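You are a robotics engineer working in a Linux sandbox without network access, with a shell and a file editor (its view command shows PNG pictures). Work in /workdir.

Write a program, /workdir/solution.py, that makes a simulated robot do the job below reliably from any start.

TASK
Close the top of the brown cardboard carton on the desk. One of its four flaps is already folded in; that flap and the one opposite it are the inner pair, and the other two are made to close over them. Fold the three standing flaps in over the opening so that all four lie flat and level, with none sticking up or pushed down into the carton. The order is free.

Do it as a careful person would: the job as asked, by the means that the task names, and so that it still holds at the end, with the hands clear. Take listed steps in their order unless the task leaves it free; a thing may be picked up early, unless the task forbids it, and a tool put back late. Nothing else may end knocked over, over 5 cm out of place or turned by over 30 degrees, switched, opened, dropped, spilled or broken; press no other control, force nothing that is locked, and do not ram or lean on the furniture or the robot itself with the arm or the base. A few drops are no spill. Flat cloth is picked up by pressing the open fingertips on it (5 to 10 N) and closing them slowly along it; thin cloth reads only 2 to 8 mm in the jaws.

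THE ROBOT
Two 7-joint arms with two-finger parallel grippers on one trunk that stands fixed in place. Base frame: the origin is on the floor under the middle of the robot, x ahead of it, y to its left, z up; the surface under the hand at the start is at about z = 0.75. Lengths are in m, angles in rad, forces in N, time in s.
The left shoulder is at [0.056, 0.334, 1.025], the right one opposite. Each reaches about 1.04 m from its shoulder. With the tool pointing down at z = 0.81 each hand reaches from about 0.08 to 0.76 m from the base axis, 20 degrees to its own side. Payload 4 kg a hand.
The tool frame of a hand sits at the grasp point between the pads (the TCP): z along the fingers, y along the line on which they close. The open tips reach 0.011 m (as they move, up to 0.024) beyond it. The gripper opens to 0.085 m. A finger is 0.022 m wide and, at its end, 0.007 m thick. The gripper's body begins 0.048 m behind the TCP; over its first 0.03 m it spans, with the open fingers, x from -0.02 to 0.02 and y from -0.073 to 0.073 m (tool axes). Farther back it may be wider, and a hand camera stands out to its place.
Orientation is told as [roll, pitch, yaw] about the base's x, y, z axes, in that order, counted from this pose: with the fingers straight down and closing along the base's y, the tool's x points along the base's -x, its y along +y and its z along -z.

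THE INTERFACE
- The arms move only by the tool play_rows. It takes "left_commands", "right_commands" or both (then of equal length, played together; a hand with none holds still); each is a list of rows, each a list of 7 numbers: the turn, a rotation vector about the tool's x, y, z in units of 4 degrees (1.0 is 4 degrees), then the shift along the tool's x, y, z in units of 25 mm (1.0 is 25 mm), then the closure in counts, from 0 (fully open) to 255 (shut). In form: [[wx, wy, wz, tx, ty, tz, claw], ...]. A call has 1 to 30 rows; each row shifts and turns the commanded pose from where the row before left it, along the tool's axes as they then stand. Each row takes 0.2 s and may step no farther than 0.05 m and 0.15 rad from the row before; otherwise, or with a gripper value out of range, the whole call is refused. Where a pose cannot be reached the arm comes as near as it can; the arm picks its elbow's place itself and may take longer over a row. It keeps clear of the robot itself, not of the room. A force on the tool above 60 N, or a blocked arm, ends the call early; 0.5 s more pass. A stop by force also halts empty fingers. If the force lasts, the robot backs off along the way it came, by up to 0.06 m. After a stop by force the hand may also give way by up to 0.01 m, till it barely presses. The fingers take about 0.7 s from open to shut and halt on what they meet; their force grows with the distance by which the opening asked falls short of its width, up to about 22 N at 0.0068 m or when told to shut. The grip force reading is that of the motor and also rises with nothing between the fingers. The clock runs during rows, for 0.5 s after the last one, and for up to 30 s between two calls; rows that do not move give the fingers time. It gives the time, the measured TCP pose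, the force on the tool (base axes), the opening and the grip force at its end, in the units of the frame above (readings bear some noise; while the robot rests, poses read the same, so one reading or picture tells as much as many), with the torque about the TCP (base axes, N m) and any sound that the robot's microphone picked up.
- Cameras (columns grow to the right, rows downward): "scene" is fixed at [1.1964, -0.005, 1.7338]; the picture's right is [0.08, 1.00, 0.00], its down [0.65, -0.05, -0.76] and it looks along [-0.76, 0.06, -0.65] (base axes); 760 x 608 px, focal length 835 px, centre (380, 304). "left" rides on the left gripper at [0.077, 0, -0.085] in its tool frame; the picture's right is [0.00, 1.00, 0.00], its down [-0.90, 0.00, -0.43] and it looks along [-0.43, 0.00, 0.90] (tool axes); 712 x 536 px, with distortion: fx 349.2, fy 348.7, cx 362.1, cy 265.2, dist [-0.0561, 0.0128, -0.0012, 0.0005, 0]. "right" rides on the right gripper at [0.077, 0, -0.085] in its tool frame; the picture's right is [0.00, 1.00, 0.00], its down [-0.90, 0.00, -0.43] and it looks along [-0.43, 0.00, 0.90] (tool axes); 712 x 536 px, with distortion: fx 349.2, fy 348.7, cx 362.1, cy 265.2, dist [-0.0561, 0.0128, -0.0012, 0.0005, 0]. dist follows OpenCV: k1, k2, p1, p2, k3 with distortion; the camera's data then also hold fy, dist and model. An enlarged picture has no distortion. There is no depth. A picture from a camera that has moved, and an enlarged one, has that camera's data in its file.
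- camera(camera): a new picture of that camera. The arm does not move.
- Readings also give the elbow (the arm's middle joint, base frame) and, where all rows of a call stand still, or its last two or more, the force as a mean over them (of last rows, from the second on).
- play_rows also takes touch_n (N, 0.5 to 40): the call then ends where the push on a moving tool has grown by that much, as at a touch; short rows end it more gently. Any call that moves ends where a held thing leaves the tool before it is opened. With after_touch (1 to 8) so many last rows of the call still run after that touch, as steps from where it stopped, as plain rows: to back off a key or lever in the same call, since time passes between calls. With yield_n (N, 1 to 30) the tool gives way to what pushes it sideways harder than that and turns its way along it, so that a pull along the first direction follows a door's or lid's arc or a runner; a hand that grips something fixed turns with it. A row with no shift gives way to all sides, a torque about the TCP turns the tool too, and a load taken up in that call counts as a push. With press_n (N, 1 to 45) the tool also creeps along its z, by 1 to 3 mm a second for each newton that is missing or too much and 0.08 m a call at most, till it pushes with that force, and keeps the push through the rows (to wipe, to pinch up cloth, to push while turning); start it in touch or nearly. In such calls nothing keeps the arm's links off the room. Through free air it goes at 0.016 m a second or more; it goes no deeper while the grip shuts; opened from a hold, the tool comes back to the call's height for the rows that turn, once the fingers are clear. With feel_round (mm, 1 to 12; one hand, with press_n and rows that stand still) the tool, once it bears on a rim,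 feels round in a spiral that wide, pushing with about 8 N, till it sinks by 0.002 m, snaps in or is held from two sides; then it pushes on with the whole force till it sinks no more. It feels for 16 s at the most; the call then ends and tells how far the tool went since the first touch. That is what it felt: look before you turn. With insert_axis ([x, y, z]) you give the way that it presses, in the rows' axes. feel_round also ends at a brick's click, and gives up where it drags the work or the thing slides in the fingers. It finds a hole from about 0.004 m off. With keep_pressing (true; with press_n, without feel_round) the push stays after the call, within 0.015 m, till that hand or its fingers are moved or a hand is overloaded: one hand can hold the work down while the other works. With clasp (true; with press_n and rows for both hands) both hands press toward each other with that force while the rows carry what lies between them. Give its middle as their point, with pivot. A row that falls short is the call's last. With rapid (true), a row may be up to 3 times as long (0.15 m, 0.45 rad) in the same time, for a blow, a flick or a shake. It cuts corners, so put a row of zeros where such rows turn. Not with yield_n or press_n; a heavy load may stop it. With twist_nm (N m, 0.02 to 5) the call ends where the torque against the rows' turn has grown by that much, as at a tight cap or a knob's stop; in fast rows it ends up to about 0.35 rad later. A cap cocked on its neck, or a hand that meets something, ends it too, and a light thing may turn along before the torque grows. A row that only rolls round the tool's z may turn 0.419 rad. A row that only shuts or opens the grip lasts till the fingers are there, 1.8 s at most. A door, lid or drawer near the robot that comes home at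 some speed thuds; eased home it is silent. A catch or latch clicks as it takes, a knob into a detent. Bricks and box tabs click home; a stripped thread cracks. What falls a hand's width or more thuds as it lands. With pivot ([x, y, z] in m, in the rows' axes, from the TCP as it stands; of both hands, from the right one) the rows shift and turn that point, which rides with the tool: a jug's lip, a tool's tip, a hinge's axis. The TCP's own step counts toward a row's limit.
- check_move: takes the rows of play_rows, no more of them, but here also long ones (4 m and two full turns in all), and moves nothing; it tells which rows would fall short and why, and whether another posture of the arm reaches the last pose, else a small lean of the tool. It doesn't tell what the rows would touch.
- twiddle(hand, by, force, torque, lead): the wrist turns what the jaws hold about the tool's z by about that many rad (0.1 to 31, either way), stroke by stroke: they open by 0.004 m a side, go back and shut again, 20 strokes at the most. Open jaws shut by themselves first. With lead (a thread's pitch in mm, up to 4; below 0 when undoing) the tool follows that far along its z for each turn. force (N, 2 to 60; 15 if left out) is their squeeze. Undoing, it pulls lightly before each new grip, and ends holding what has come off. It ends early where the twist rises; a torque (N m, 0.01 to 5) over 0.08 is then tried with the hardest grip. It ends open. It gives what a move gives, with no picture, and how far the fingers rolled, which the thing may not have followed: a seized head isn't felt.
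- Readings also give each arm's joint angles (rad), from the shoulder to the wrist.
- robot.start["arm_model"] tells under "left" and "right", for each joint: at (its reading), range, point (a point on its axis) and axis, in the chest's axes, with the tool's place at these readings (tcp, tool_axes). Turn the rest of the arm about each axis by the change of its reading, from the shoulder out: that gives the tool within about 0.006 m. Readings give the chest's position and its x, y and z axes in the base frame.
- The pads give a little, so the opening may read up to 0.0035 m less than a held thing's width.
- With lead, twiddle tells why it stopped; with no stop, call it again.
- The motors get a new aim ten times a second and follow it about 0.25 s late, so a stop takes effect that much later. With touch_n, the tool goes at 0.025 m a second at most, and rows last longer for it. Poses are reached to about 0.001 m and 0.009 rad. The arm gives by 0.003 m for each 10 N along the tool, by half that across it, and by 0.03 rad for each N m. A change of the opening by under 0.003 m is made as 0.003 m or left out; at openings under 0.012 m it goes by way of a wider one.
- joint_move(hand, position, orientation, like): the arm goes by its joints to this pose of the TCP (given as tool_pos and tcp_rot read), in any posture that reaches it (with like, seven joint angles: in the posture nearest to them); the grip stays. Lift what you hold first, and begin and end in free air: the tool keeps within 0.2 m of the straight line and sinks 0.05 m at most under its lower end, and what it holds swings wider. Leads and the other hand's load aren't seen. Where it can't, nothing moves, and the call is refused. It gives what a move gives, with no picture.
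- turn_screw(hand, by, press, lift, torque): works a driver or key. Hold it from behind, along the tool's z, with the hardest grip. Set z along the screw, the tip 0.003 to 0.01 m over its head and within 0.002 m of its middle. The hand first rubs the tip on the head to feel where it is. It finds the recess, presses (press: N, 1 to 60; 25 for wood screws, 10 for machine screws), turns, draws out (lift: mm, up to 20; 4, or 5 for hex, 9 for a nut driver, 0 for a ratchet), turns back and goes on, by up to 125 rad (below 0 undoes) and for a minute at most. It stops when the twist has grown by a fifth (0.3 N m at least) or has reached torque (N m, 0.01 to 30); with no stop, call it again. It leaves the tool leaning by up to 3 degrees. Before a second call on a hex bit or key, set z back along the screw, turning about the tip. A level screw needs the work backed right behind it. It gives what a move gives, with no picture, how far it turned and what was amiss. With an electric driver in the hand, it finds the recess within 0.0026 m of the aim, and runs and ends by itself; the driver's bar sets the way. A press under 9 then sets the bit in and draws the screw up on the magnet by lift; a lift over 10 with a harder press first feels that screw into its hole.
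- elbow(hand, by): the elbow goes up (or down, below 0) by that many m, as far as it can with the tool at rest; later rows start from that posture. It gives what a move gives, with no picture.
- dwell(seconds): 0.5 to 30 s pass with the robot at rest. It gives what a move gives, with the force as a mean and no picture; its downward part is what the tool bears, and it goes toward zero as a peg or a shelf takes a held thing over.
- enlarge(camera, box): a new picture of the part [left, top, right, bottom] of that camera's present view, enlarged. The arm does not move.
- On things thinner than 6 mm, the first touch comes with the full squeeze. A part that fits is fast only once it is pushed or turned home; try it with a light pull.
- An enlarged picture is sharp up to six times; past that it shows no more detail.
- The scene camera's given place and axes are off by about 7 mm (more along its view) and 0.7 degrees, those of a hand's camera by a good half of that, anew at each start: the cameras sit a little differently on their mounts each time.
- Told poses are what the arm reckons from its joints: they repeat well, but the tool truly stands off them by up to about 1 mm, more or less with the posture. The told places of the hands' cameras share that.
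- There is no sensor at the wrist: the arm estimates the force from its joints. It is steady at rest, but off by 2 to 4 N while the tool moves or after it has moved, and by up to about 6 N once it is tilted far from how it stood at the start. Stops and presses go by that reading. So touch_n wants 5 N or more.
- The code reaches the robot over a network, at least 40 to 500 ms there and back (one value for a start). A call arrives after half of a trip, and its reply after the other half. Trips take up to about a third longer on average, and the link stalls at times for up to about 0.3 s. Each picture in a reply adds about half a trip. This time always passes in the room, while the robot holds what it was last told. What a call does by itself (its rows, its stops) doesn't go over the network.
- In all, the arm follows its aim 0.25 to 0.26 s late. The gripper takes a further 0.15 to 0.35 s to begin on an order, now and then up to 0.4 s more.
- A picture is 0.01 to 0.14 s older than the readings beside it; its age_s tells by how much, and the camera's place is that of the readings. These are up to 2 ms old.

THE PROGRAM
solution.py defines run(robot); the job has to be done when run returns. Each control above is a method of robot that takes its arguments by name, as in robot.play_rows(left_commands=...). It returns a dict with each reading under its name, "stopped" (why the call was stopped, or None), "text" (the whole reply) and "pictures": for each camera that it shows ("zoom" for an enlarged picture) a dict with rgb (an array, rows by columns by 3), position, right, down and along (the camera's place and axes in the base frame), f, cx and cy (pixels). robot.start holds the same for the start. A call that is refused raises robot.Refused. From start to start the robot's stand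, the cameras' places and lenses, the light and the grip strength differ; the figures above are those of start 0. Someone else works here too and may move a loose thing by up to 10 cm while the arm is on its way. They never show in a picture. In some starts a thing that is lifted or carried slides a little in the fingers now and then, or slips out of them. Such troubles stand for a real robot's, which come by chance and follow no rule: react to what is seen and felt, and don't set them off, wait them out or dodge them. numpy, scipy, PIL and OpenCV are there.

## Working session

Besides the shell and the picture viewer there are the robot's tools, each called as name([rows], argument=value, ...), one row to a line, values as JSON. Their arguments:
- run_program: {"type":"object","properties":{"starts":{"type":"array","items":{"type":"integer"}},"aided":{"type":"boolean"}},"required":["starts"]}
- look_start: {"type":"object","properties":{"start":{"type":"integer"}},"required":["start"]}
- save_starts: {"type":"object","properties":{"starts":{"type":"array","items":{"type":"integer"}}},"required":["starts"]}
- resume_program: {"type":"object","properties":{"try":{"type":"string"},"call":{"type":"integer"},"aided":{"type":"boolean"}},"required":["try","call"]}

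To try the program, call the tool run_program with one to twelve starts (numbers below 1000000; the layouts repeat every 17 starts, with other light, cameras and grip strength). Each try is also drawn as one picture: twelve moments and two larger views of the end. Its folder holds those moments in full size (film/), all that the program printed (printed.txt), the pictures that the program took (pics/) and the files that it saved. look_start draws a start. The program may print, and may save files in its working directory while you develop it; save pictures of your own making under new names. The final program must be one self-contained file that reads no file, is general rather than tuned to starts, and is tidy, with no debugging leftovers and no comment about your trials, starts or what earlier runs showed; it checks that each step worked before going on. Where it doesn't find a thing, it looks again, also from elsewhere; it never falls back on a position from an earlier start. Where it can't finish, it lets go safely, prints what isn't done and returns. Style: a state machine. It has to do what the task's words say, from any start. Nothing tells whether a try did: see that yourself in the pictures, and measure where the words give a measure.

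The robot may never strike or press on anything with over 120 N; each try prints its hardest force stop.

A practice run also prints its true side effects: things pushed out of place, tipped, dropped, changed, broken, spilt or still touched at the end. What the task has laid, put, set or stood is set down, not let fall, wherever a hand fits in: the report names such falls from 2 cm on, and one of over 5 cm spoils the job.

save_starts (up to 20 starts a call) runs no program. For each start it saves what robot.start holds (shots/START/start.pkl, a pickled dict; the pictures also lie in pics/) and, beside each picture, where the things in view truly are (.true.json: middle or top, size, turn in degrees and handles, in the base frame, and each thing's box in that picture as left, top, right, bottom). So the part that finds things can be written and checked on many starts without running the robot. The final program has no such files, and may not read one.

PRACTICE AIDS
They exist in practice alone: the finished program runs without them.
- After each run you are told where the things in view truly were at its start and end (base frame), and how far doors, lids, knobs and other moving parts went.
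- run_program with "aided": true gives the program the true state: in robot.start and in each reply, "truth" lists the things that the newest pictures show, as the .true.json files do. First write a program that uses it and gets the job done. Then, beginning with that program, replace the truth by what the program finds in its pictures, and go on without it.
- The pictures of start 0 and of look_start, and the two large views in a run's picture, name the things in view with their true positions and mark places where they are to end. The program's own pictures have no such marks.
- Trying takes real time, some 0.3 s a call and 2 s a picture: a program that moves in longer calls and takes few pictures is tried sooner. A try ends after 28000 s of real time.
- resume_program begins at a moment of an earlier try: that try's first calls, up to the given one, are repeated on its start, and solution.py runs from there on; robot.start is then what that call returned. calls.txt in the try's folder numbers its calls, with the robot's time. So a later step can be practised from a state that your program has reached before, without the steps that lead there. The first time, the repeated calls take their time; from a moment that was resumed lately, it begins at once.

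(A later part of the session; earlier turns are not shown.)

View /workdir/my/v.png

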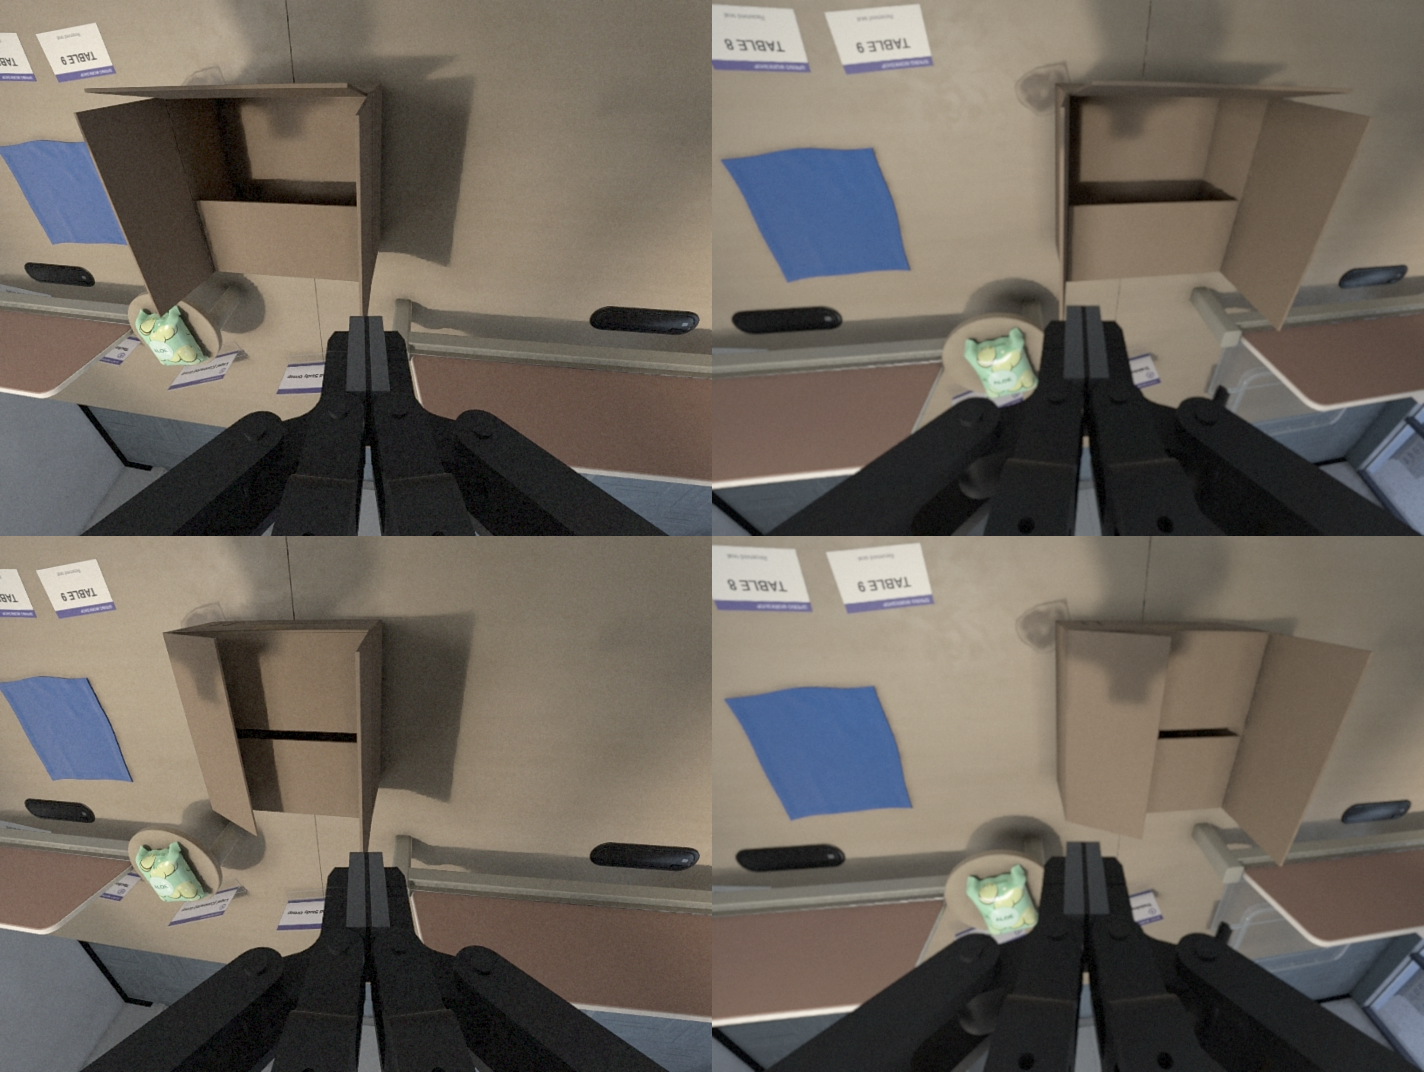

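```bash
cd /workdir; cat > dev/head.py <<'EOF'
"""Close the top of a cardboard carton.

The carton is found by fitting a model of its edges to the pictures of all three cameras.
Each standing flap is then pushed over with a shut fingertip, along the arc of its crease,
and pressed until it is felt to lie on its stop: first the inner pair, then the outer pair.
"""
from dataclasses import dataclass, field, replace
from enum import Enum, auto

import cv2
import numpy as np
from scipy.spatial.transform import Rotation

UP = np.array([0.0, 0.0, 1.0])
HANDS = ("left", "right")

EOF
cat > dev/vision.py <<'EOF'
# ---------------------------------------------------------------- the carton

DESK_Z = 0.75
HALF_SIZE = np.array([0.145, 0.1435])
HEIGHT = 0.14
BOARD = 0.004


@dataclass(frozen=True)
class Flap:
    """A flap in the carton's own axes, whose origin is the middle of its bottom."""
    name: str
    inner: bool
    outward: tuple
    crease_offset: float
    crease_height: float
    length: float
    half_width: float


FLAPS = (
    Flap("first inner flap", True, (1, 0, 0), 0.143, 0.135, 0.136, 0.138),
    Flap("second inner flap", True, (-1, 0, 0), 0.143, 0.135, 0.136, 0.138),
    Flap("short outer flap", False, (0, -1, 0), 0.1415, 0.140, 0.128, 0.144),
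    Flap("long outer flap", False, (0, 1, 0), 0.1415, 0.140, 0.152, 0.144),
)
FLAT, STANDING = 0.0, np.radians(96)


def turn_about_z(angle):
    c, s = np.cos(angle), np.sin(angle)
    return np.array([[c, -s, 0.0], [s, c, 0.0], [0.0, 0.0, 1.0]])


@dataclass(frozen=True)
class Carton:
    """The carton's place, and each flap's angle above the level, shut position."""
    origin: np.ndarray
    yaw: float
    angles: np.ndarray

    def to_base(self, points):
        return points @ turn_about_z(self.yaw).T + self.origin

    def with_angle(self, index, angle):
        angles = self.angles.copy()
        angles[index] = angle
        return replace(self, angles=angles)

    def crease(self, index):
        """The middle of a flap's crease, and the level direction out of the carton there."""
        flap = FLAPS[index]
        middle = np.multiply(flap.outward, flap.crease_offset) + UP * flap.crease_height
        return self.to_base(middle), turn_about_z(self.yaw) @ flap.outward

    def panels(self):
        """The corners of the four flaps, then of the four walls; the first two lie on the crease."""
        flaps, walls = [], []
        for flap, angle in zip(FLAPS, self.angles):
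            out = np.array(flap.outward, float)
            along = np.array([-out[1], out[0], 0.0])
            middle = out * flap.crease_offset + UP * flap.crease_height
            reach = flap.length * (UP * np.sin(angle) - out * np.cos(angle))
            a, b = middle - along * flap.half_width, middle + along * flap.half_width
            flaps.append([a, b, b + reach, a + reach])
            size = np.append(HALF_SIZE, 0.0)
            a, b, rise = (out - along) * size, (out + along) * size, UP * flap.crease_height
            walls.append([a + rise, b + rise, b, a])
        return self.to_base(np.array(flaps + walls))


def edge_table():
    """Every edge as (panel, first corner, second corner)."""
    flaps = [(p, a, b) for p in range(4) for a, b in ((1, 2), (2, 3), (3, 0))]
    walls = [(p, a, b) for p in range(4, 8) for a, b in ((0, 1), (1, 2), (2, 3))]
    return np.array(flaps + walls)


EDGES = edge_table()


class Outline:
    """Points spread over the carton's edges, each tied to its edge so that it moves with it."""

    def __init__(self, carton, spacing, panels=range(8)):
        corners = carton.panels()
        rows, shares = [], []
        for panel, a, b in EDGES:
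            if panel in panels:
                count = round(np.linalg.norm(corners[panel, a] - corners[panel, b]) / spacing)
                rows += [(panel, a, b)] * count
                shares += list((np.arange(count) + 0.5) / count)
        self.panel, self.first, self.second = np.array(rows).T
        self.share = np.array(shares)[:, None]

    def place(self, carton):
        """The points and their edges' directions in the base frame."""
        corners = carton.panels()
        a, b = corners[self.panel, self.first], corners[self.panel, self.second]
        return a + self.share * (b - a), (b - a) / np.linalg.norm(b - a, axis=1, keepdims=True)


def in_sight(carton, points, eye):
    """Which of the points no panel of the carton hides from the eye."""
    corners = carton.panels()
    origin, u, v = corners[:, 0], corners[:, 1] - corners[:, 0], corners[:, 3] - corners[:, 0]
    normal = np.cross(u, v)
    rays = eye - points
    rays /= np.linalg.norm(rays, axis=1, keepdims=True)
    offset = origin[None] - points[:, None]
    way = (offset * normal).sum(2) / (rays @ normal.T + 1e-12)
    hit = way[..., None] * rays[:, None] - offset
    s, t = (hit * u).sum(2) / (u * u).sum(1), (hit * v).sum(2) / (v * v).sum(1)
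    return ~((way > BOARD) & (s > 0) & (s < 1) & (t > 0) & (t < 1)).any(1)


# ---------------------------------------------------------------- pictures

DIRECTIONS = 12
CHANCE = 0.35


class View:
    """One picture without distortion, with its edge maps and the parts that the arms hide."""

    def __init__(self, name, picture, arm_spheres):
        self.eye = np.array(picture["position"], float)
        self.axes = np.array([picture[k] for k in ("right", "down", "along")], float)
        self.focal = np.array([picture["f"], picture.get("fy", picture["f"])])
        self.centre = np.array([picture["cx"], picture["cy"]])
        self.doubt = np.repeat([0.012, 0.007] if name == "scene" else [0.005, 0.003], 3)
        rgb = np.asarray(picture["rgb"], np.float32)
        if picture.get("dist") is not None:
            matrix = np.diag([*self.focal, 1.0])
            matrix[:2, 2] = self.centre
            rgb = cv2.undistort(rgb, matrix, np.array(picture["dist"], float))
        self.size = np.array(rgb.shape[1::-1])
        self.tones = self._tones(rgb)
        self.clear = self._clear_of_arms(arm_spheres)
        self.ridges = self._ridges()
        self.maps = {}

    @staticmethod
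    def _tones(rgb):
        """Log brightness and two log colour ratios, each in units of its own grain."""
        red, green, blue = cv2.split(np.log(cv2.GaussianBlur(rgb, (0, 0), 0.8) + 20.0))
        tones = [(red + green + blue) / 3, red - green, green - blue]
        for i, floor in enumerate((0.005, 0.0015, 0.0025)):
            tones[i] = cv2.GaussianBlur(tones[i], (0, 0), 1.2 if i else 0.6)
            tones[i] /= max(floor, np.median(np.abs(np.diff(tones[i][::4], axis=1))))
        return cv2.merge(tones)

    def _clear_of_arms(self, spheres):
        """A half-size mask of the pixels whose rays pass all of the arms' spheres."""
        columns, rows = np.meshgrid(*(np.arange(4, n, 8) for n in self.size))
        rays = np.dstack([(np.dstack([columns, rows]) - self.centre) / self.focal, np.ones(rows.shape)])
        rays = (rays / np.linalg.norm(rays, axis=2, keepdims=True)) @ self.axes
        offsets = spheres[:, :3] - self.eye
        depth = rays @ offsets.T
        hidden = ((depth > 0) & ((offsets ** 2).sum(1) - depth ** 2 < spheres[:, 3] ** 2)).any(2)
        clear = cv2.resize((~hidden).astype(np.uint8), tuple(self.size // 2), interpolation=cv2.INTER_NEAREST)
        return cv2.erode(clear, np.ones((7, 7), np.uint8), borderValue=0) > 0

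    def _ridges(self):
        """For each direction, a half-size map from 0 to 1 of how clearly an edge runs that way."""
        small = cv2.resize(self.tones, tuple(self.size // 2), interpolation=cv2.INTER_AREA)
        x, y = np.meshgrid(np.arange(-5, 6), np.arange(-5, 6))
        strength = []
        for angle in np.arange(DIRECTIONS) * np.pi / DIRECTIONS:
            along, across = x * np.cos(angle) + y * np.sin(angle), y * np.cos(angle) - x * np.sin(angle)
            kernel = across * np.exp(-0.5 * (along / 2.5) ** 2 - 0.5 * (across / 0.7) ** 2)
            step = cv2.filter2D(small, -1, kernel / (kernel * across).sum())
            strength.append(np.sqrt(cv2.transform(step * step, np.ones((1, 3)))))
        strength = np.array(strength)
        rival = np.maximum(np.roll(strength, 3, axis=0), np.roll(strength, -3, axis=0))
        return np.clip((strength - rival - 0.4) / 1.5, 0.0, 1.0)

    def edge_map(self, slack):
        """The evidence for an edge within so many half-size pixels; zero where nothing is seen."""
        if slack not in self.maps:
            disc = cv2.getStructuringElement(cv2.MORPH_ELLIPSE, (2 * slack + 1,) * 2)
            self.maps[slack] = np.array([
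                (cv2.blur(cv2.dilate(ridge, disc), (slack + 1 | 1,) * 2) - CHANCE) * self.clear
                for ridge in self.ridges])
        return self.maps[slack]

    def project(self, points, directions, mount=None):
        """Pixels of points, and the picture directions of edges through them.

        mount is a correction of the camera: a turn, then a shift, in its own axes.
        """
        local, heading = (points - self.eye) @ self.axes.T, directions @ self.axes.T
        if mount is not None:
            turn = Rotation.from_rotvec(mount[:3]).as_matrix()
            local, heading = (local - mount[3:]) @ turn, heading @ turn
        flat = local[..., :2] / np.maximum(local[..., 2:], 1e-3)
        return flat * self.focal + self.centre, heading[..., :2] - flat * heading[..., 2:]

    def cells(self, pixels):
        """Row and column in the half-size maps; pixels off the picture fall on the masked border."""
        cell = np.clip((pixels + 0.5) / 2, 0, self.size // 2 - 1).astype(int)
        return cell[..., 1], cell[..., 0]

    def evidence(self, pixels, headings, slack):
        turn = np.arctan2(headings[..., 1], headings[..., 0]) * (DIRECTIONS / np.pi)
        return self.edge_map(slack)[(np.rint(turn).astype(int) % DIRECTIONS, *self.cells(pixels))]

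    def nearest_edge(self, pixels, headings, reach):
        """For each pixel, the closest clear edge across its heading: normal, distance and weight."""
        along = headings / np.linalg.norm(headings, axis=1, keepdims=True)
        normal = along[:, ::-1] * (-1, 1)
        across, lengthwise = np.arange(-reach - 2, reach + 3), np.arange(-4, 5, 2)
        grid = (pixels[:, None, None] + normal[:, None, None] * across[:, None, None]
                + along[:, None, None] * lengthwise[:, None]).astype(np.float32)
        patch = cv2.remap(self.tones, grid.reshape(len(pixels), -1, 2), None, cv2.INTER_LINEAR,
                          borderMode=cv2.BORDER_REPLICATE)
        profile = patch.reshape(len(pixels), len(across), -1, 3).mean(2)
        slope = np.linalg.norm(profile[:, 2:] - profile[:, :-2], axis=2) / 2
        before, here, after = slope[:, :-2], slope[:, 1:-1], slope[:, 2:]
        weight = np.clip((here - 0.8) / 1.5, 0, 1) * (here >= before) * (here > after)
        distance = across[2:-2] + 0.5 * (after - before) / np.maximum(2 * here - before - after, 1e-3)
        merit = weight * np.sqrt(np.sqrt(here)) * np.exp(-(distance / reach) ** 2)
        best = (np.arange(len(pixels)), merit.argmax(1))
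        return normal, np.clip(distance[best], -reach, reach), weight[best]


# ---------------------------------------------------------------- finding the carton

SEARCH_X, SEARCH_Y, SEARCH_STEP = (0.30, 0.80), (-0.35, 0.35), 0.0125
SCAN_ANGLES = np.radians(np.arange(-20, 151, 2))


@dataclass(frozen=True)
class Fit:
    """A carton together with the camera corrections that go with it."""
    carton: Carton
    mounts: np.ndarray


def visible_evidence(views, fit, outline, slack):
    """Per view, the evidence at the outline's points (zero if unseen) and which ones are seen."""
    points, directions = outline.place(fit.carton)
    evidence, seen = [], []
    for view, mount in zip(views, fit.mounts):
        pixels, headings = view.project(points, directions, mount)
        seen.append(in_sight(fit.carton, points, view.eye) & view.clear[view.cells(pixels)])
        evidence.append(view.evidence(pixels, headings, slack) * seen[-1])
    return np.array(evidence), np.array(seen)


def scan_flaps(views, fit, slack):
    """Set each flap that can be seen to the angle at which its edges match best."""
    for index in reversed(range(len(FLAPS))):
        outline = Outline(fit.carton, 0.015, [index])
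        tries = [replace(fit, carton=fit.carton.with_angle(index, angle)) for angle in SCAN_ANGLES]
        scores = [visible_evidence(views, one, outline, slack)[0].sum() for one in tries]
        if max(scores) > visible_evidence(views, fit, outline, slack)[0].sum() + 4:
            fit = tries[int(np.argmax(scores))]
    return fit


def refine(views, fit, reaches):
    """Gauss-Newton steps that draw the visible edges onto the nearest edges of the pictures."""
    outline = Outline(fit.carton, 0.012)

    def unpack(x):
        return Fit(Carton(x[:3], x[3], x[4:8]), x[8:].reshape(-1, 6))

    x = np.concatenate([fit.carton.origin, [fit.carton.yaw], fit.carton.angles, fit.mounts.ravel()])
    prior = np.concatenate([x[:2], [DESK_Z], x[3:8], np.zeros(fit.mounts.size)])
    doubt = np.concatenate([[0.1, 0.1, 0.005, 0.5], [0.1] * 4, *(view.doubt for view in views)])
    for reach in reaches:
        fit = unpack(x)
        points, directions = outline.place(fit.carton)
        moved = [outline.place(unpack(x + step).carton)[0] for step in np.eye(len(x))[:8] * 1e-5]
        rows, gaps = [np.diag(1 / doubt)], [(prior - x) / doubt]
        for k, (view, mount) in enumerate(zip(views, fit.mounts)):
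            pixels, headings = view.project(points, directions, mount)
            seen = in_sight(fit.carton, points, view.eye) & view.clear[view.cells(pixels)]
            normal, distance, weight = view.nearest_edge(pixels, headings, reach)
            weight = np.sqrt(weight * seen / (1 + (3 * distance / reach) ** 2)) / (2.0 + reach / 3)
            shifted = [view.project(p, directions, mount)[0] for p in moved]
            shifted += [view.project(points, directions, mount + step)[0] for step in np.eye(6) * 1e-5]
            slopes = np.zeros((len(points), len(x)))
            slopes[:, np.r_[0:8, 8 + 6 * k:14 + 6 * k]] = ((shifted - pixels) * normal).sum(2).T / 1e-5
            rows.append(slopes * weight[:, None])
            gaps.append(distance * weight)
        x = x + np.linalg.lstsq(np.vstack(rows), np.concatenate(gaps), rcond=None)[0]
    return unpack(x)
EOF
cat > dev/data.py <<'EOF'
import pickle, glob, numpy as np, cv2, sys, time
from scipy.spatial.transform import Rotation
np.set_printoptions(precision=4, suppress=True, linewidth=200)
def load_module(parts=('head','vision')):
    src=''.join(open(f'/workdir/dev/{p}.py').read() for p in parts)
    import types
    m=types.ModuleType('sol'); sys.modules['sol']=m
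    exec(compile(src,'sol','exec'),m.__dict__); return m
def true_carton(S,T):
    w,r=T['carton wall flap'],T['carton room flap']
    o=(np.array(w['pivot'])+np.array(r['pivot']))/2; o[2]-=0.14
    ax=-np.array(w['axis']); yaw=np.arctan2(ax[1],ax[0])
    ang=np.radians([T[f'carton {n} flap']['now']+90 for n in ('near','far','room','wall')])
    return S.Carton(o,yaw,ang)
def spheres(reading):
    DOWN=np.diag([-1.,1,-1]); out=[]
    for h in ('left','right'):
        p=np.array(reading[h+'_tool_pos']); R=Rotation.from_euler('xyz',reading[h+'_tcp_rot']).as_matrix()@DOWN
        loc=[(0,0,0.012,0.016),(0,0,-0.01,0.02),(0,0,-0.03,0.026)]+[(0,s*y,z,0.024) for s in(-1,1) for y,z in((0.02,-0.045),(0.04,-0.065),(0.055,-0.09))]+[(0,0,z,0.055) for z in np.arange(-0.11,-0.32,-0.04)]
        for x,y,z,r in loc: out.append([*(p+R@[x,y,z]),r])
        w=p-0.31*R[:,2]
        for q in np.linspace(w,reading[h+'_elbow'],8): out.append([*q,0.06])
    return np.array(out)
def views_of(S,d):
    sp=S.arm_spheres(d['last']) if hasattr(S,'arm_spheres') else spheres(d['last'])
    return [S.View(n,p,sp) for n,p in d['pics'].items()]
def draw(S,d,views,fit,k,scale=1):
    v=views[k]; p=list(d['pics'].values())[k]
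    rgb=p['rgb']
    if p.get('dist') is not None:
        K=np.diag([*v.focal,1.]);K[:2,2]=v.centre; rgb=cv2.undistort(rgb,K,np.array(p['dist']))
    im=(255*(rgb[:,:,::-1]/255.)**0.7).astype(np.uint8).copy()
    m=cv2.resize(v.clear.astype(np.uint8),tuple(v.size),interpolation=0)==0
    im[m]=im[m]//2+np.array([60,0,0],np.uint8)
    im=cv2.resize(im,None,fx=scale,fy=scale,interpolation=cv2.INTER_CUBIC)
    o=S.Outline(fit.carton,0.008); P,Dd=o.place(fit.carton)
    px,hd=v.project(P,Dd,fit.mounts[k]); seen=S.in_sight(fit.carton,P,v.eye); ev=v.evidence(px,hd,1)
    for q,s,e in zip(px,seen,ev):
        if s: cv2.circle(im,tuple(np.rint(((q+0.5)*scale-0.5)).astype(int).tolist()),1,(0,255,0) if e>0 else (0,0,255),-1)
    return im
EOF
cat > dev/t1.py <<'EOF'
from data import *
S=load_module()
D=pickle.load(open('/workdir/runs/004_start6/data.pkl','rb'))
rows=[]
for d in (D[0],D[6]):
    t=time.time(); V=views_of(S,d); t1=time.time()
    c=true_carton(S,d['truth'])
    f=S.refine(V,S.Fit(c,np.zeros((len(V),6))),(12,12,8,6,4,4,3,3)); t2=time.time()
    f2=S.scan_flaps(V,f,1)
    print(t1-t,t2-t1,time.time()-t2,f.carton.origin-c.origin,np.degrees(f.carton.yaw),np.degrees(f.carton.angles-c.angles),np.degrees(f2.carton.angles-c.angles)); print(f.mounts)
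    rows.append(np.hstack([draw(S,d,V,f,0,2)[100:700,100:850],draw(S,d,V,f,1,2)[100:700,620:1370]]))
cv2.imwrite('/workdir/my/v.png',np.vstack(rows))
EOF
cd dev; python3 t1.py
```

```text
0.23247528076171875 0.14783310890197754 0.3064916133880615 [-0.0035  0.0006  0.002 ] -0.012107053912710197 [ 0.9618 -1.4183 -1.5887  0.5556] [-4.     -1.4183 -1.5887  0.5556]
[[-0.0035  0.0019  0.0056  0.0003 -0.0016  0.001 ]
 [ 0.0035 -0.0001 -0.0008 -0.0005  0.0014  0.0001]
 [ 0.007  -0.0081  0.0067  0.0031 -0.0032 -0.0007]]
0.2849619388580322 0.2051994800567627 0.4374673366546631 [-0.0028 -0.0006  0.0022] 0.052037659958719264 [0.5222 1.3288 1.9465 0.9518] [0.5222 1.3288 1.9465 0.9518]
[[-0.0015  0.0024  0.0033  0.0004 -0.0003  0.0011]
 [ 0.0008 -0.0014 -0.0024  0.0004  0.0008  0.0004]
 [ 0.0079 -0.0042  0.0019 -0.0019 -0.0059  0.0039]]
```

View /workdir/my/v.png

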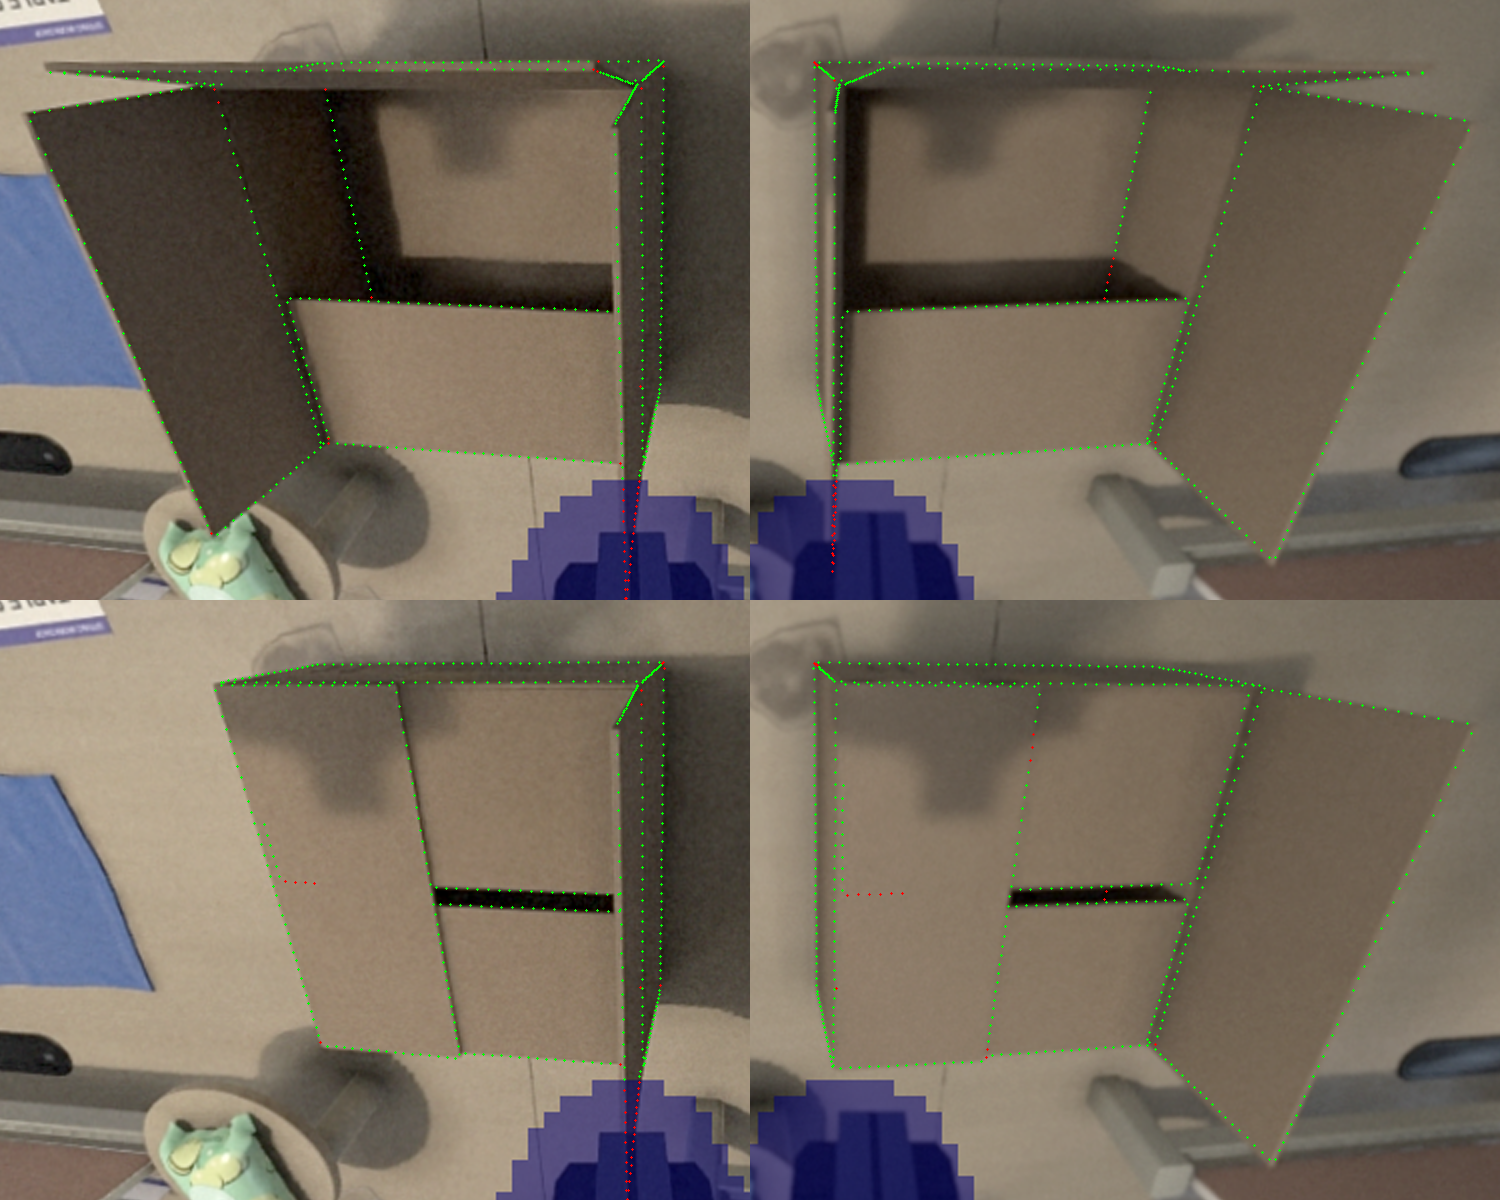

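```bash
cd /workdir/dev; cat > t2.py <<'EOF'
from data import *
S=load_module()
rows=[]
for s,i in ((6,0),(9,9),(13,3),(5,9)):
    D=pickle.load(open(f'/workdir/runs/004_start{s}/data.pkl','rb'))
    V=views_of(S,D[i])
    rows.append(np.hstack([cv2.resize((v.ridges.max(0)*255*(0.4+0.6*v.clear)).astype(np.uint8),(400,300)) for v in V]))
    print([round(float(v.ridges.mean()),3) for v in V],[round(float(v.edge_map(4).mean()+.35),3) for v in V])
cv2.imwrite('/workdir/my/v.png',np.vstack(rows))
EOF
python3 t2.py
```

```text
[0.121, 0.121, 0.114] [0.558, 0.494, 0.596]
[0.101, 0.107, 0.08] [0.421, 0.435, 0.417]
[0.109, 0.125, 0.113] [0.546, 0.541, 0.621]
[0.101, 0.123, 0.099] [0.411, 0.548, 0.441]
```

View /workdir/my/v.png

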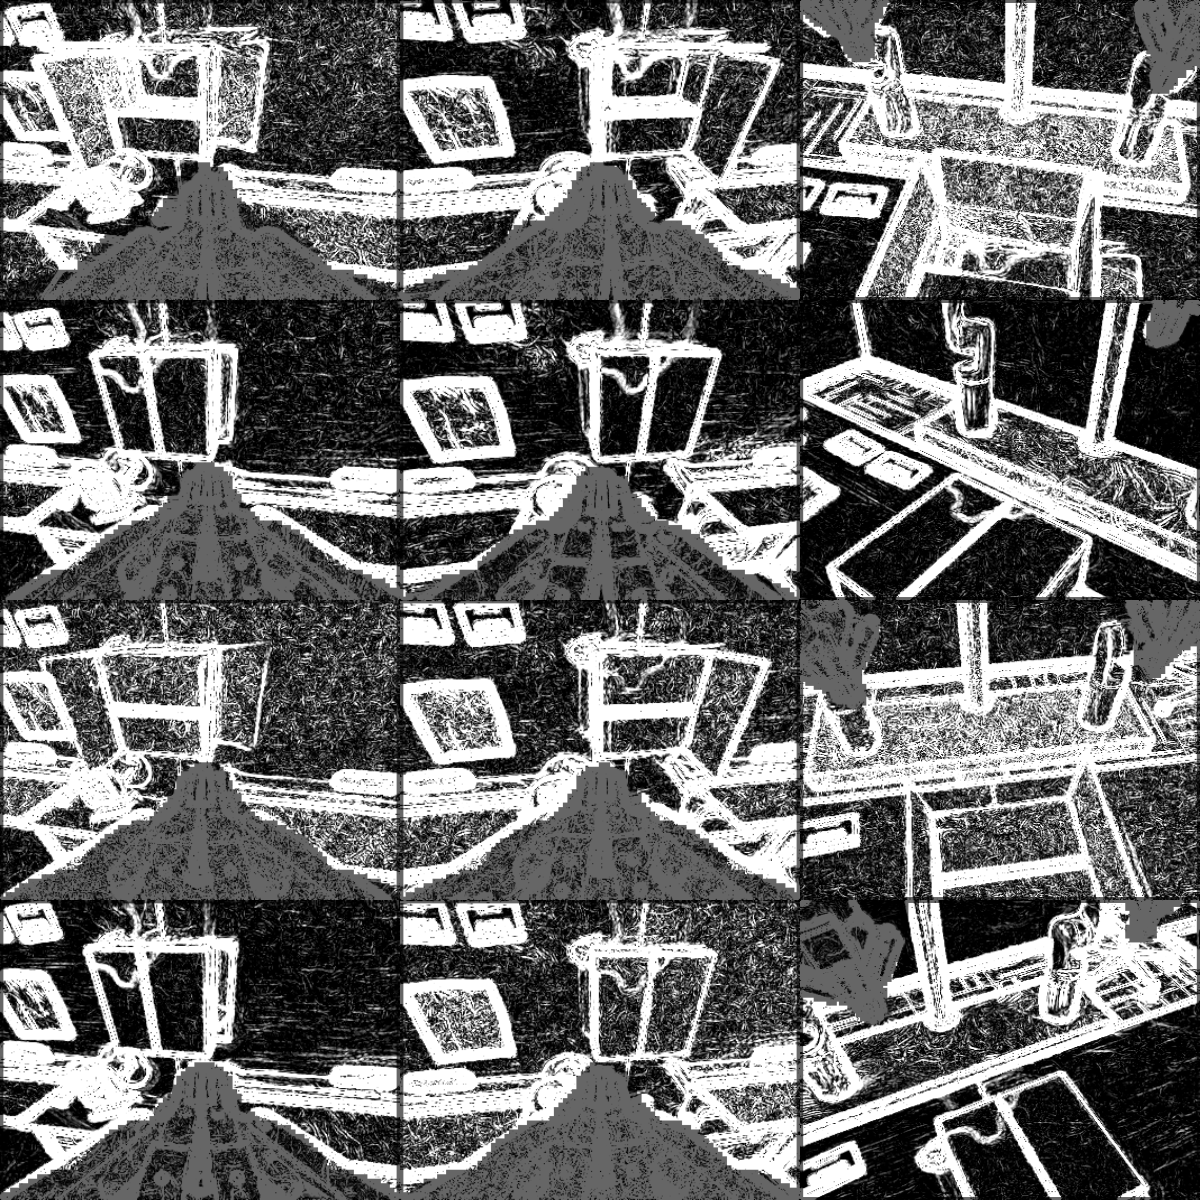

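```bash
cd /workdir/dev; python3 - <<'EOF'
s=open('vision.py').read()
old=s[s.index("        strength = np.array(strength)\n"):s.index("    def edge_map")]
new='''            shift = (round(np.cos(angle)), -round(np.sin(angle)))
            beside = [np.roll(strength[-1], np.multiply(shift, side), axis=(0, 1)) for side in (1, -1)]
            crest.append(strength[-1] >= np.maximum(*beside))
        strength = np.array(strength)
        best = strength.max(0)
        aligned = (strength >= 0.8 * best) & crest
        return np.clip((strength - 2.0) / 4.0, 0.0, 1.0) * aligned

'''
s=s.replace(old,new).replace("        strength = []\n","        strength, crest = [], []\n").replace("0.8) + 20.0","0.8) + 40.0")
s=s.replace("(0.005, 0.0015, 0.0025)","(0.004, 0.0012, 0.002)")
open('vision.py','w').write(s)
EOF
python3 t2.py
```

```text
[0.04, 0.034, 0.035] [0.358, 0.309, 0.358]
[0.027, 0.026, 0.016] [0.257, 0.272, 0.184]
[0.04, 0.038, 0.035] [0.346, 0.342, 0.368]
[0.024, 0.041, 0.023] [0.248, 0.34, 0.245]
```

View /workdir/my/v.png

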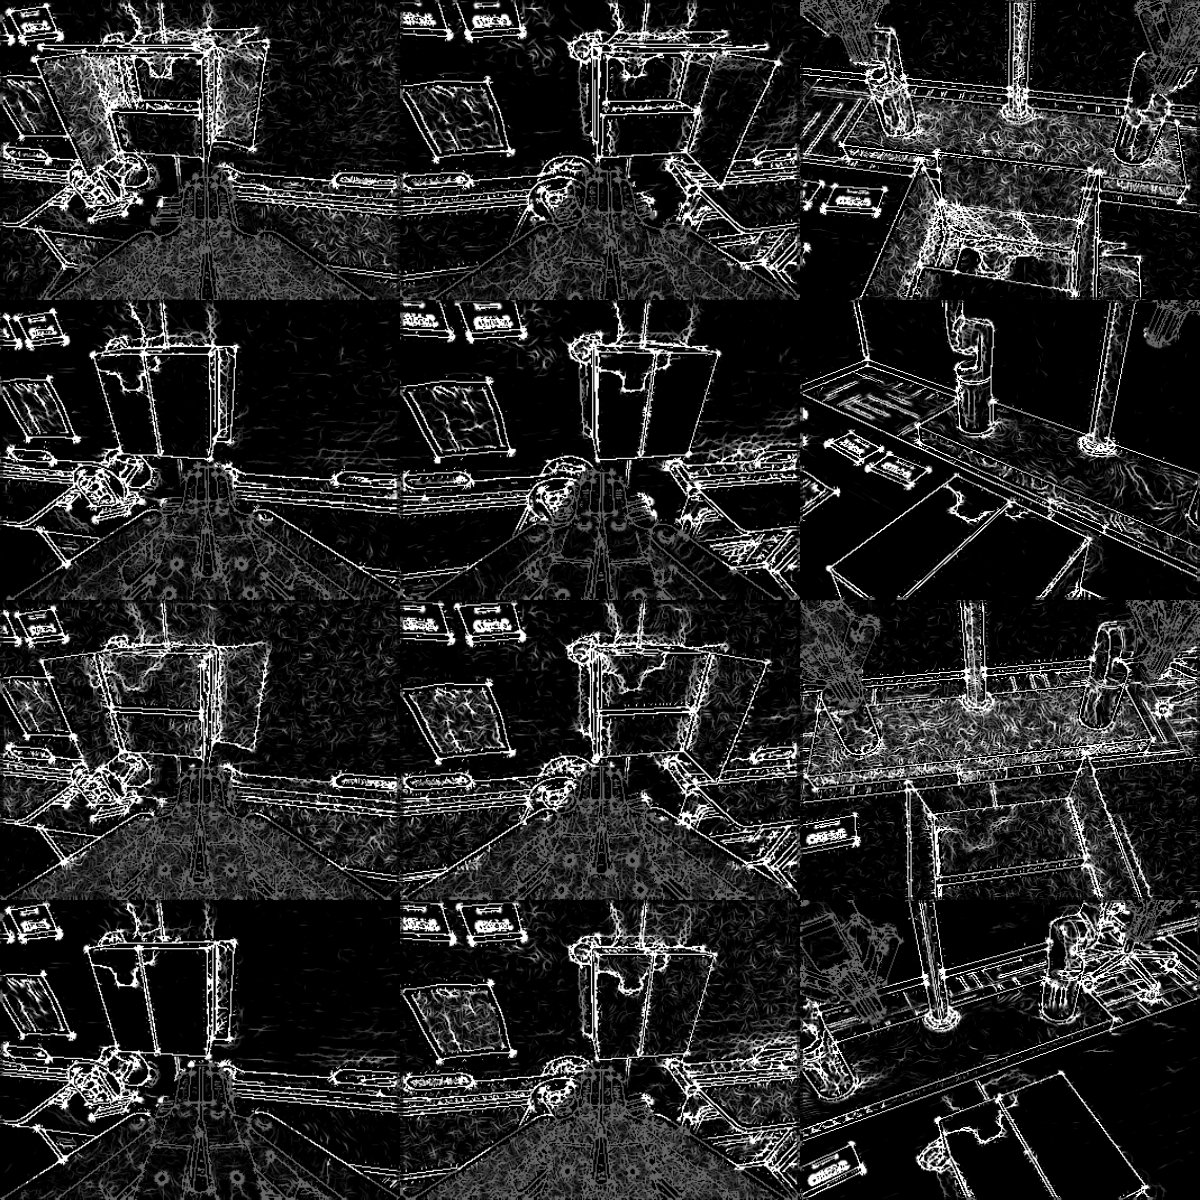

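```bash
cd /workdir/dev; python3 - <<'EOF'
s=open('vision.py').read()
old=s[s.index("        best = strength.max(0)\n"):s.index("    def edge_map")]
new='''        aligned = (strength >= 0.8 * strength.max(0)) & crest
        grain = cv2.GaussianBlur(np.minimum(strength.min(0), 3.0), (0, 0), 6) + 0.2
        return np.clip((strength / grain - 2.2) / 2.0, 0.0, 1.0) * aligned

'''
s=s.replace(old,new)
s=s[:s.index("# ---------------------------------------------------------------- finding the carton")]
s+='''# ---------------------------------------------------------------- finding the carton

WORKSPACE_MIDDLE, WORKSPACE_SPAN = np.array([0.52, 0.0, DESK_Z]), (0.28, 0.36)
TRACKING_SPAN = (0.16, 0.16)
SCAN_ANGLES = np.radians(np.arange(-21, 151, 3))


@dataclass(frozen=True)
class Fit:
    """A carton together with the camera corrections that go with it."""
    carton: Carton
    mounts: np.ndarray


def visible_evidence(views, fit, outline, slack=1):
    """Per view, the evidence at the outline's points (zero if unseen) and which ones are seen."""
    points, directions = outline.place(fit.carton)
    evidence, seen = [], []
    for view, mount in zip(views, fit.mounts):
        pixels, headings = view.project(points, directions, mount)
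        seen.append(view.shows(fit.carton, points, pixels))
        evidence.append(view.evidence(pixels, headings, slack) * seen[-1])
    return np.array(evidence), np.array(seen)


def score(views, fit):
    return visible_evidence(views, fit, Outline(fit.carton, 0.012))[0].sum()


def search(views, around, yaw, span, count=3):
    """Rough cartons at the places where a rim with flat or standing flaps matches best."""
    xs, ys = (np.arange(-s, s + 1e-6, 0.0125) for s in span)
    places = around + np.stack(np.meshgrid(xs, ys, [0.0], indexing="ij"), -1).reshape(-1, 3)

    def match(carton, panel):
        points, directions = Outline(carton, 0.045, [panel]).place(carton)
        points = (points + places[:, None]).astype(np.float32)
        return sum(view.evidence(*view.project(points, directions), 4).sum(1) for view in views)

    yaws = yaw + np.radians(np.arange(-45, 45, 5))
    totals, stands = [], []
    for turn in yaws:
        shut, upright = (Carton(np.zeros(3), turn, np.full(4, angle)) for angle in (FLAT, STANDING))
        flaps = np.array([[match(carton, side) for side in range(4)] for carton in (shut, upright)])
        totals.append(flaps.max(0).sum(0) + sum(match(shut, 4 + side) for side in range(4)))
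        stands.append(flaps.argmax(0))
    totals, found = np.array(totals), []
    for _ in range(count):
        turn, place = np.unravel_index(totals.argmax(), totals.shape)
        found.append(Carton(places[place], yaws[turn], np.where(stands[turn][:, place], STANDING, FLAT)))
        near = np.linalg.norm(places - places[place], axis=1) < 0.02
        totals[np.ix_(np.abs(yaws - yaws[turn]) < 0.1, near)] = -np.inf
    return found


def scan_flaps(views, fit, slack=1):
    """Set each flap that can be seen to the angle at which its edges match best."""
    for index in reversed(range(len(FLAPS))):
        if fit.carton.covers(index):
            fit = replace(fit, carton=fit.carton.with_angle(index, FLAT))
            continue
        outline = Outline(fit.carton, 0.012, [index])
        tries = [fit] + [replace(fit, carton=fit.carton.with_angle(index, angle)) for angle in SCAN_ANGLES]
        scores = np.array([visible_evidence(views, one, outline, slack)[0].sum() for one in tries])
        scores[0] += 5
        fit = tries[scores.argmax()]
    return fit


def refine(views, fit, reaches):
    """Gauss-Newton steps that draw the visible edges onto the nearest edges of the pictures."""
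    outline = Outline(fit.carton, 0.012)

    def unpack(x):
        return Fit(Carton(x[:3], x[3], x[4:8]), x[8:].reshape(-1, 6))

    x = np.concatenate([fit.carton.origin, [fit.carton.yaw], fit.carton.angles, fit.mounts.ravel()])
    prior = np.concatenate([x[:2], [DESK_Z], x[3:8], np.zeros(fit.mounts.size)])
    play = [1e-3 if fit.carton.covers(index) else 0.1 for index in range(len(FLAPS))]
    doubt = np.concatenate([[0.1, 0.1, 0.005, 0.5], play, *(view.doubt for view in views)])
    for reach in reaches:
        fit = unpack(x)
        points, directions = outline.place(fit.carton)
        moved = [outline.place(unpack(x + step).carton)[0] for step in np.eye(len(x))[:8] * 1e-5]
        rows, gaps = [np.diag(1 / doubt)], [(prior - x) / doubt]
        for k, (view, mount) in enumerate(zip(views, fit.mounts)):
            pixels, headings = view.project(points, directions, mount)
            normal, distance, weight = view.nearest_edge(pixels, headings, reach)
            weight = weight * view.shows(fit.carton, points, pixels)
            weight = np.sqrt(weight / (1 + (3 * distance / reach) ** 2)) / (2.0 + reach / 3)
            shifted = [view.project(p, directions, mount)[0] for p in moved]
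            shifted += [view.project(points, directions, mount + step)[0] for step in np.eye(6) * 1e-5]
            slopes = np.zeros((len(points), len(x)))
            slopes[:, np.r_[0:8, 8 + 6 * k:14 + 6 * k]] = ((shifted - pixels) * normal).sum(2).T / 1e-5
            rows.append(slopes * weight[:, None])
            gaps.append(distance * weight)
        x = x + np.linalg.lstsq(np.vstack(rows), np.concatenate(gaps), rcond=None)[0]
    return unpack(x)


def best_fit(views, cartons):
    """Of several rough cartons, the one that matches best once it is fitted."""
    fits = [refine(views, Fit(carton, np.zeros((len(views), 6))), (14, 12, 10, 8, 6, 4)) for carton in cartons]
    return max(fits, key=lambda fit: score(views, fit))


def locate(views, expected=None):
    """Fit the carton to the views; with an expected carton, search only around that one."""
    if expected is None:
        rough = best_fit(views, search(views, WORKSPACE_MIDDLE, 0.0, WORKSPACE_SPAN)).carton
        fit = best_fit(views, [Carton(rough.origin, rough.yaw + quarters * np.pi / 2, np.roll(order...
'''
s=s[:s.index("def locate(")]
s+='''def locate(views, expected=None):
    """Fit the carton to the views; with an expected carton, search only around that one."""
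    if expected is None:
        rough = best_fit(views, search(views, WORKSPACE_MIDDLE, 0.0, WORKSPACE_SPAN)).carton
        fit = best_fit(views, [rough.relabelled(quarters) for quarters in (0, 1, 2, -1)])
    else:
        found = search(views, expected.origin, expected.yaw, TRACKING_SPAN, count=2)
        fit = best_fit(views, [expected, replace(found[0], angles=expected.angles), *found])
    for slack, reaches in ((2, (8, 6, 4, 3)), (1, (4, 3, 3))):
        fit = refine(views, scan_flaps(views, fit, slack), reaches)
    return fit
'''
s=s.replace('''    Flap("first inner flap", True, (1, 0, 0), 0.143, 0.135, 0.136, 0.138),
    Flap("second inner flap", True, (-1, 0, 0), 0.143, 0.135, 0.136, 0.138),
    Flap("short outer flap", False, (0, -1, 0), 0.1415, 0.140, 0.128, 0.144),
    Flap("long outer flap", False, (0, 1, 0), 0.1415, 0.140, 0.152, 0.144),
''','''    Flap("first inner flap", True, (1, 0, 0), 0.143, 0.135, 0.136, 0.138),
    Flap("second inner flap", True, (-1, 0, 0), 0.143, 0.135, 0.136, 0.138),
    Flap("short outer flap", False, (0, -1, 0), 0.1415, 0.140, 0.128, 0.144),
    Flap("long outer flap", False, (0, 1, 0), 0.1415, 0.140, 0.152, 0.144),
''')
s=s.replace('''    def crease(self, index):''','''    def covers(self, index):
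        """Whether this is an inner flap that lies under a lowered outer one, and so is flat."""
        return FLAPS[index].inner and any(
            not flap.inner and angle < np.radians(20) for flap, angle in zip(FLAPS, self.angles))

    def relabelled(self, quarters):
        """The carton turned by quarter turns, with the same sides standing as before."""
        outward = np.array([flap.outward for flap in FLAPS])
        sides = (outward @ turn_about_z(quarters * np.pi / 2).T @ outward.T).argmax(1)
        return Carton(self.origin, self.yaw + quarters * np.pi / 2, self.angles[sides])

    def crease(self, index):''')
s=s.replace('''    def evidence(self, pixels''','''    def shows(self, carton, points, pixels):
        """Which of these points of the carton are in the picture and not hidden."""
        return in_sight(carton, points, self.eye) & self.clear[self.cells(pixels)]

    def evidence(self, pixels''')
open('vision.py','w').write(s)
EOF
cat > t3.py <<'EOF'
from data import *
import multiprocessing as mp, os
cv2.setNumThreads(1)
S=load_module()
def transform(d,c,yaw,shift):
    """move the cameras so that the carton appears turned and shifted"""
    R=S.turn_about_z(yaw); o=c.origin
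    f=lambda p:(np.array(p)-o)@R.T+o+shift
    V=views_of(S,d)
    for v in V: v.eye=f(v.eye); v.axes=v.axes@R.T
    return V,S.Carton(o+shift,c.yaw+yaw,c.angles)
def job(path):
    D=pickle.load(open(path,'rb')); rng=np.random.default_rng(len(path)+sum(map(ord,path))); out=[]
    prev=None
    for d in D:
        c0=true_carton(S,d['truth'])
        first=d['tag']=='v0'
        V,c=transform(d,c0,rng.uniform(-np.pi,np.pi) if first else rng.uniform(-.4,.4),np.append(rng.uniform(-.07,.07,2),0))
        t=time.time()
        exp=None if first else S.Carton(c0.origin,c0.yaw,np.where(c0.angles<1.55,0,c0.angles))
        f=S.locate(V,exp); t=time.time()-t
        ev,seen=S.visible_evidence(V,f,S.Outline(f.carton,0.012))
        dy=(f.carton.yaw-c.yaw+np.pi)%(2*np.pi)-np.pi
        out.append((path.split('/')[-2],d['tag'],t,(f.carton.origin-c.origin)*1000,np.degrees(dy),np.degrees(f.carton.angles-c.angles),ev.sum()/seen.sum()+S.CHANCE,seen.sum()))
    return out
if __name__=='__main__':
    R=sum(mp.Pool(2).map(job,sorted(glob.glob(sys.argv[1] if len(sys.argv)>1 else '/workdir/runs/00[34]*/data.pkl'))),[])
    np.set_printoptions(precision=1)
    for r in R:
        if np.abs(r[3]).max()>7 or abs(r[4])>1.5 or np.abs(r[5]).max()>3: print(r[0],r[1],r[3],'%.1f'%r[4],r[5],'%.2f'%r[6],r[7])
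    print(len(R),'time',np.mean([r[2] for r in R]),np.max([r[2] for r in R]))
    print('pos med',np.median([r[3] for r in R],0),'std',np.std([r[3] for r in R],0),'ang med',np.median([r[5] for r in R],0),np.std([r[5] for r in R],0))
    print('quality',np.round(np.percentile([r[6] for r in R],[0,5,50,100])*100),'seen',np.percentile([r[7] for r in R],[0,5,50,100]))
EOF
export OMP_NUM_THREADS=1 OPENBLAS_NUM_THREADS=1; time python3 t3.py
```

```text
multiprocessing.pool.RemoteTraceback: 
"""
Traceback (most recent call last):
  File "/workdir/dev/t3.py", line 16, in job
    c0=true_carton(S,d['truth'])
  File "/workdir/dev/data.py", line 10, in true_carton
    w,r=T['carton wall flap'],T['carton room flap']
        ~^^^^^^^^^^^^^^^^^^^^
TypeError: list indices must be integers or slices, not str
"""

The above exception was the direct cause of the following exception:

Traceback (most recent call last):
  File "/workdir/dev/t3.py", line 27, in <module>
    R=sum(mp.Pool(2).map(job,sorted(glob.glob(sys.argv[1] if len(sys.argv)>1 else '/workdir/runs/00[34]*/data.pkl'))),[])
          ~~~~~~~~~~~~~~^^^^^^^^^^^^^^^^^^^^^^^^^^^^^^^^^^^^^^^^^^^^^^^^^^^^^^^^^^^^^^^^^^^^^^^^^^^^^^^^^^^^^^^^^^^^^
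TypeError: list indices must be integers or slices, not str

real	2m10.063s
user	3m37.261s
sys	0m1.620s
```

```bash
cd /workdir/dev; sed -i 's/^def true_carton(S,T):/def true_carton(S,T):\n    if isinstance(T,list): T={t["name"]:t for t in T}/' data.py; export OMP_NUM_THREADS=1 OPENBLAS_NUM_THREADS=1; time python3 t3.py | tail -50
```

```text
multiprocessing.pool.RemoteTraceback: 
"""
Traceback (most recent call last):
  File "/workdir/dev/t3.py", line 16, in job
    c0=true_carton(S,d['truth'])
  File "/workdir/dev/data.py", line 14, in true_carton
    ang=np.radians([T[f'carton {n} flap']['now']+90 for n in ('near','far','room','wall')])
                    ~^^^^^^^^^^^^^^^^^^^^
KeyError: 'carton near flap'
"""

The above exception was the direct cause of the following exception:

Traceback (most recent call last):
  File "/workdir/dev/t3.py", line 27, in <module>
    R=sum(mp.Pool(2).map(job,sorted(glob.glob(sys.argv[1] if len(sys.argv)>1 else '/workdir/runs/00[34]*/data.pkl'))),[])
          ~~~~~~~~~~~~~~^^^^^^^^^^^^^^^^^^^^^^^^^^^^^^^^^^^^^^^^^^^^^^^^^^^^^^^^^^^^^^^^^^^^^^^^^^^^^^^^^^^^^^^^^^^^^
KeyError: 'carton near flap'

real	2m40.496s
user	4m12.667s
sys	0m1.791s
```

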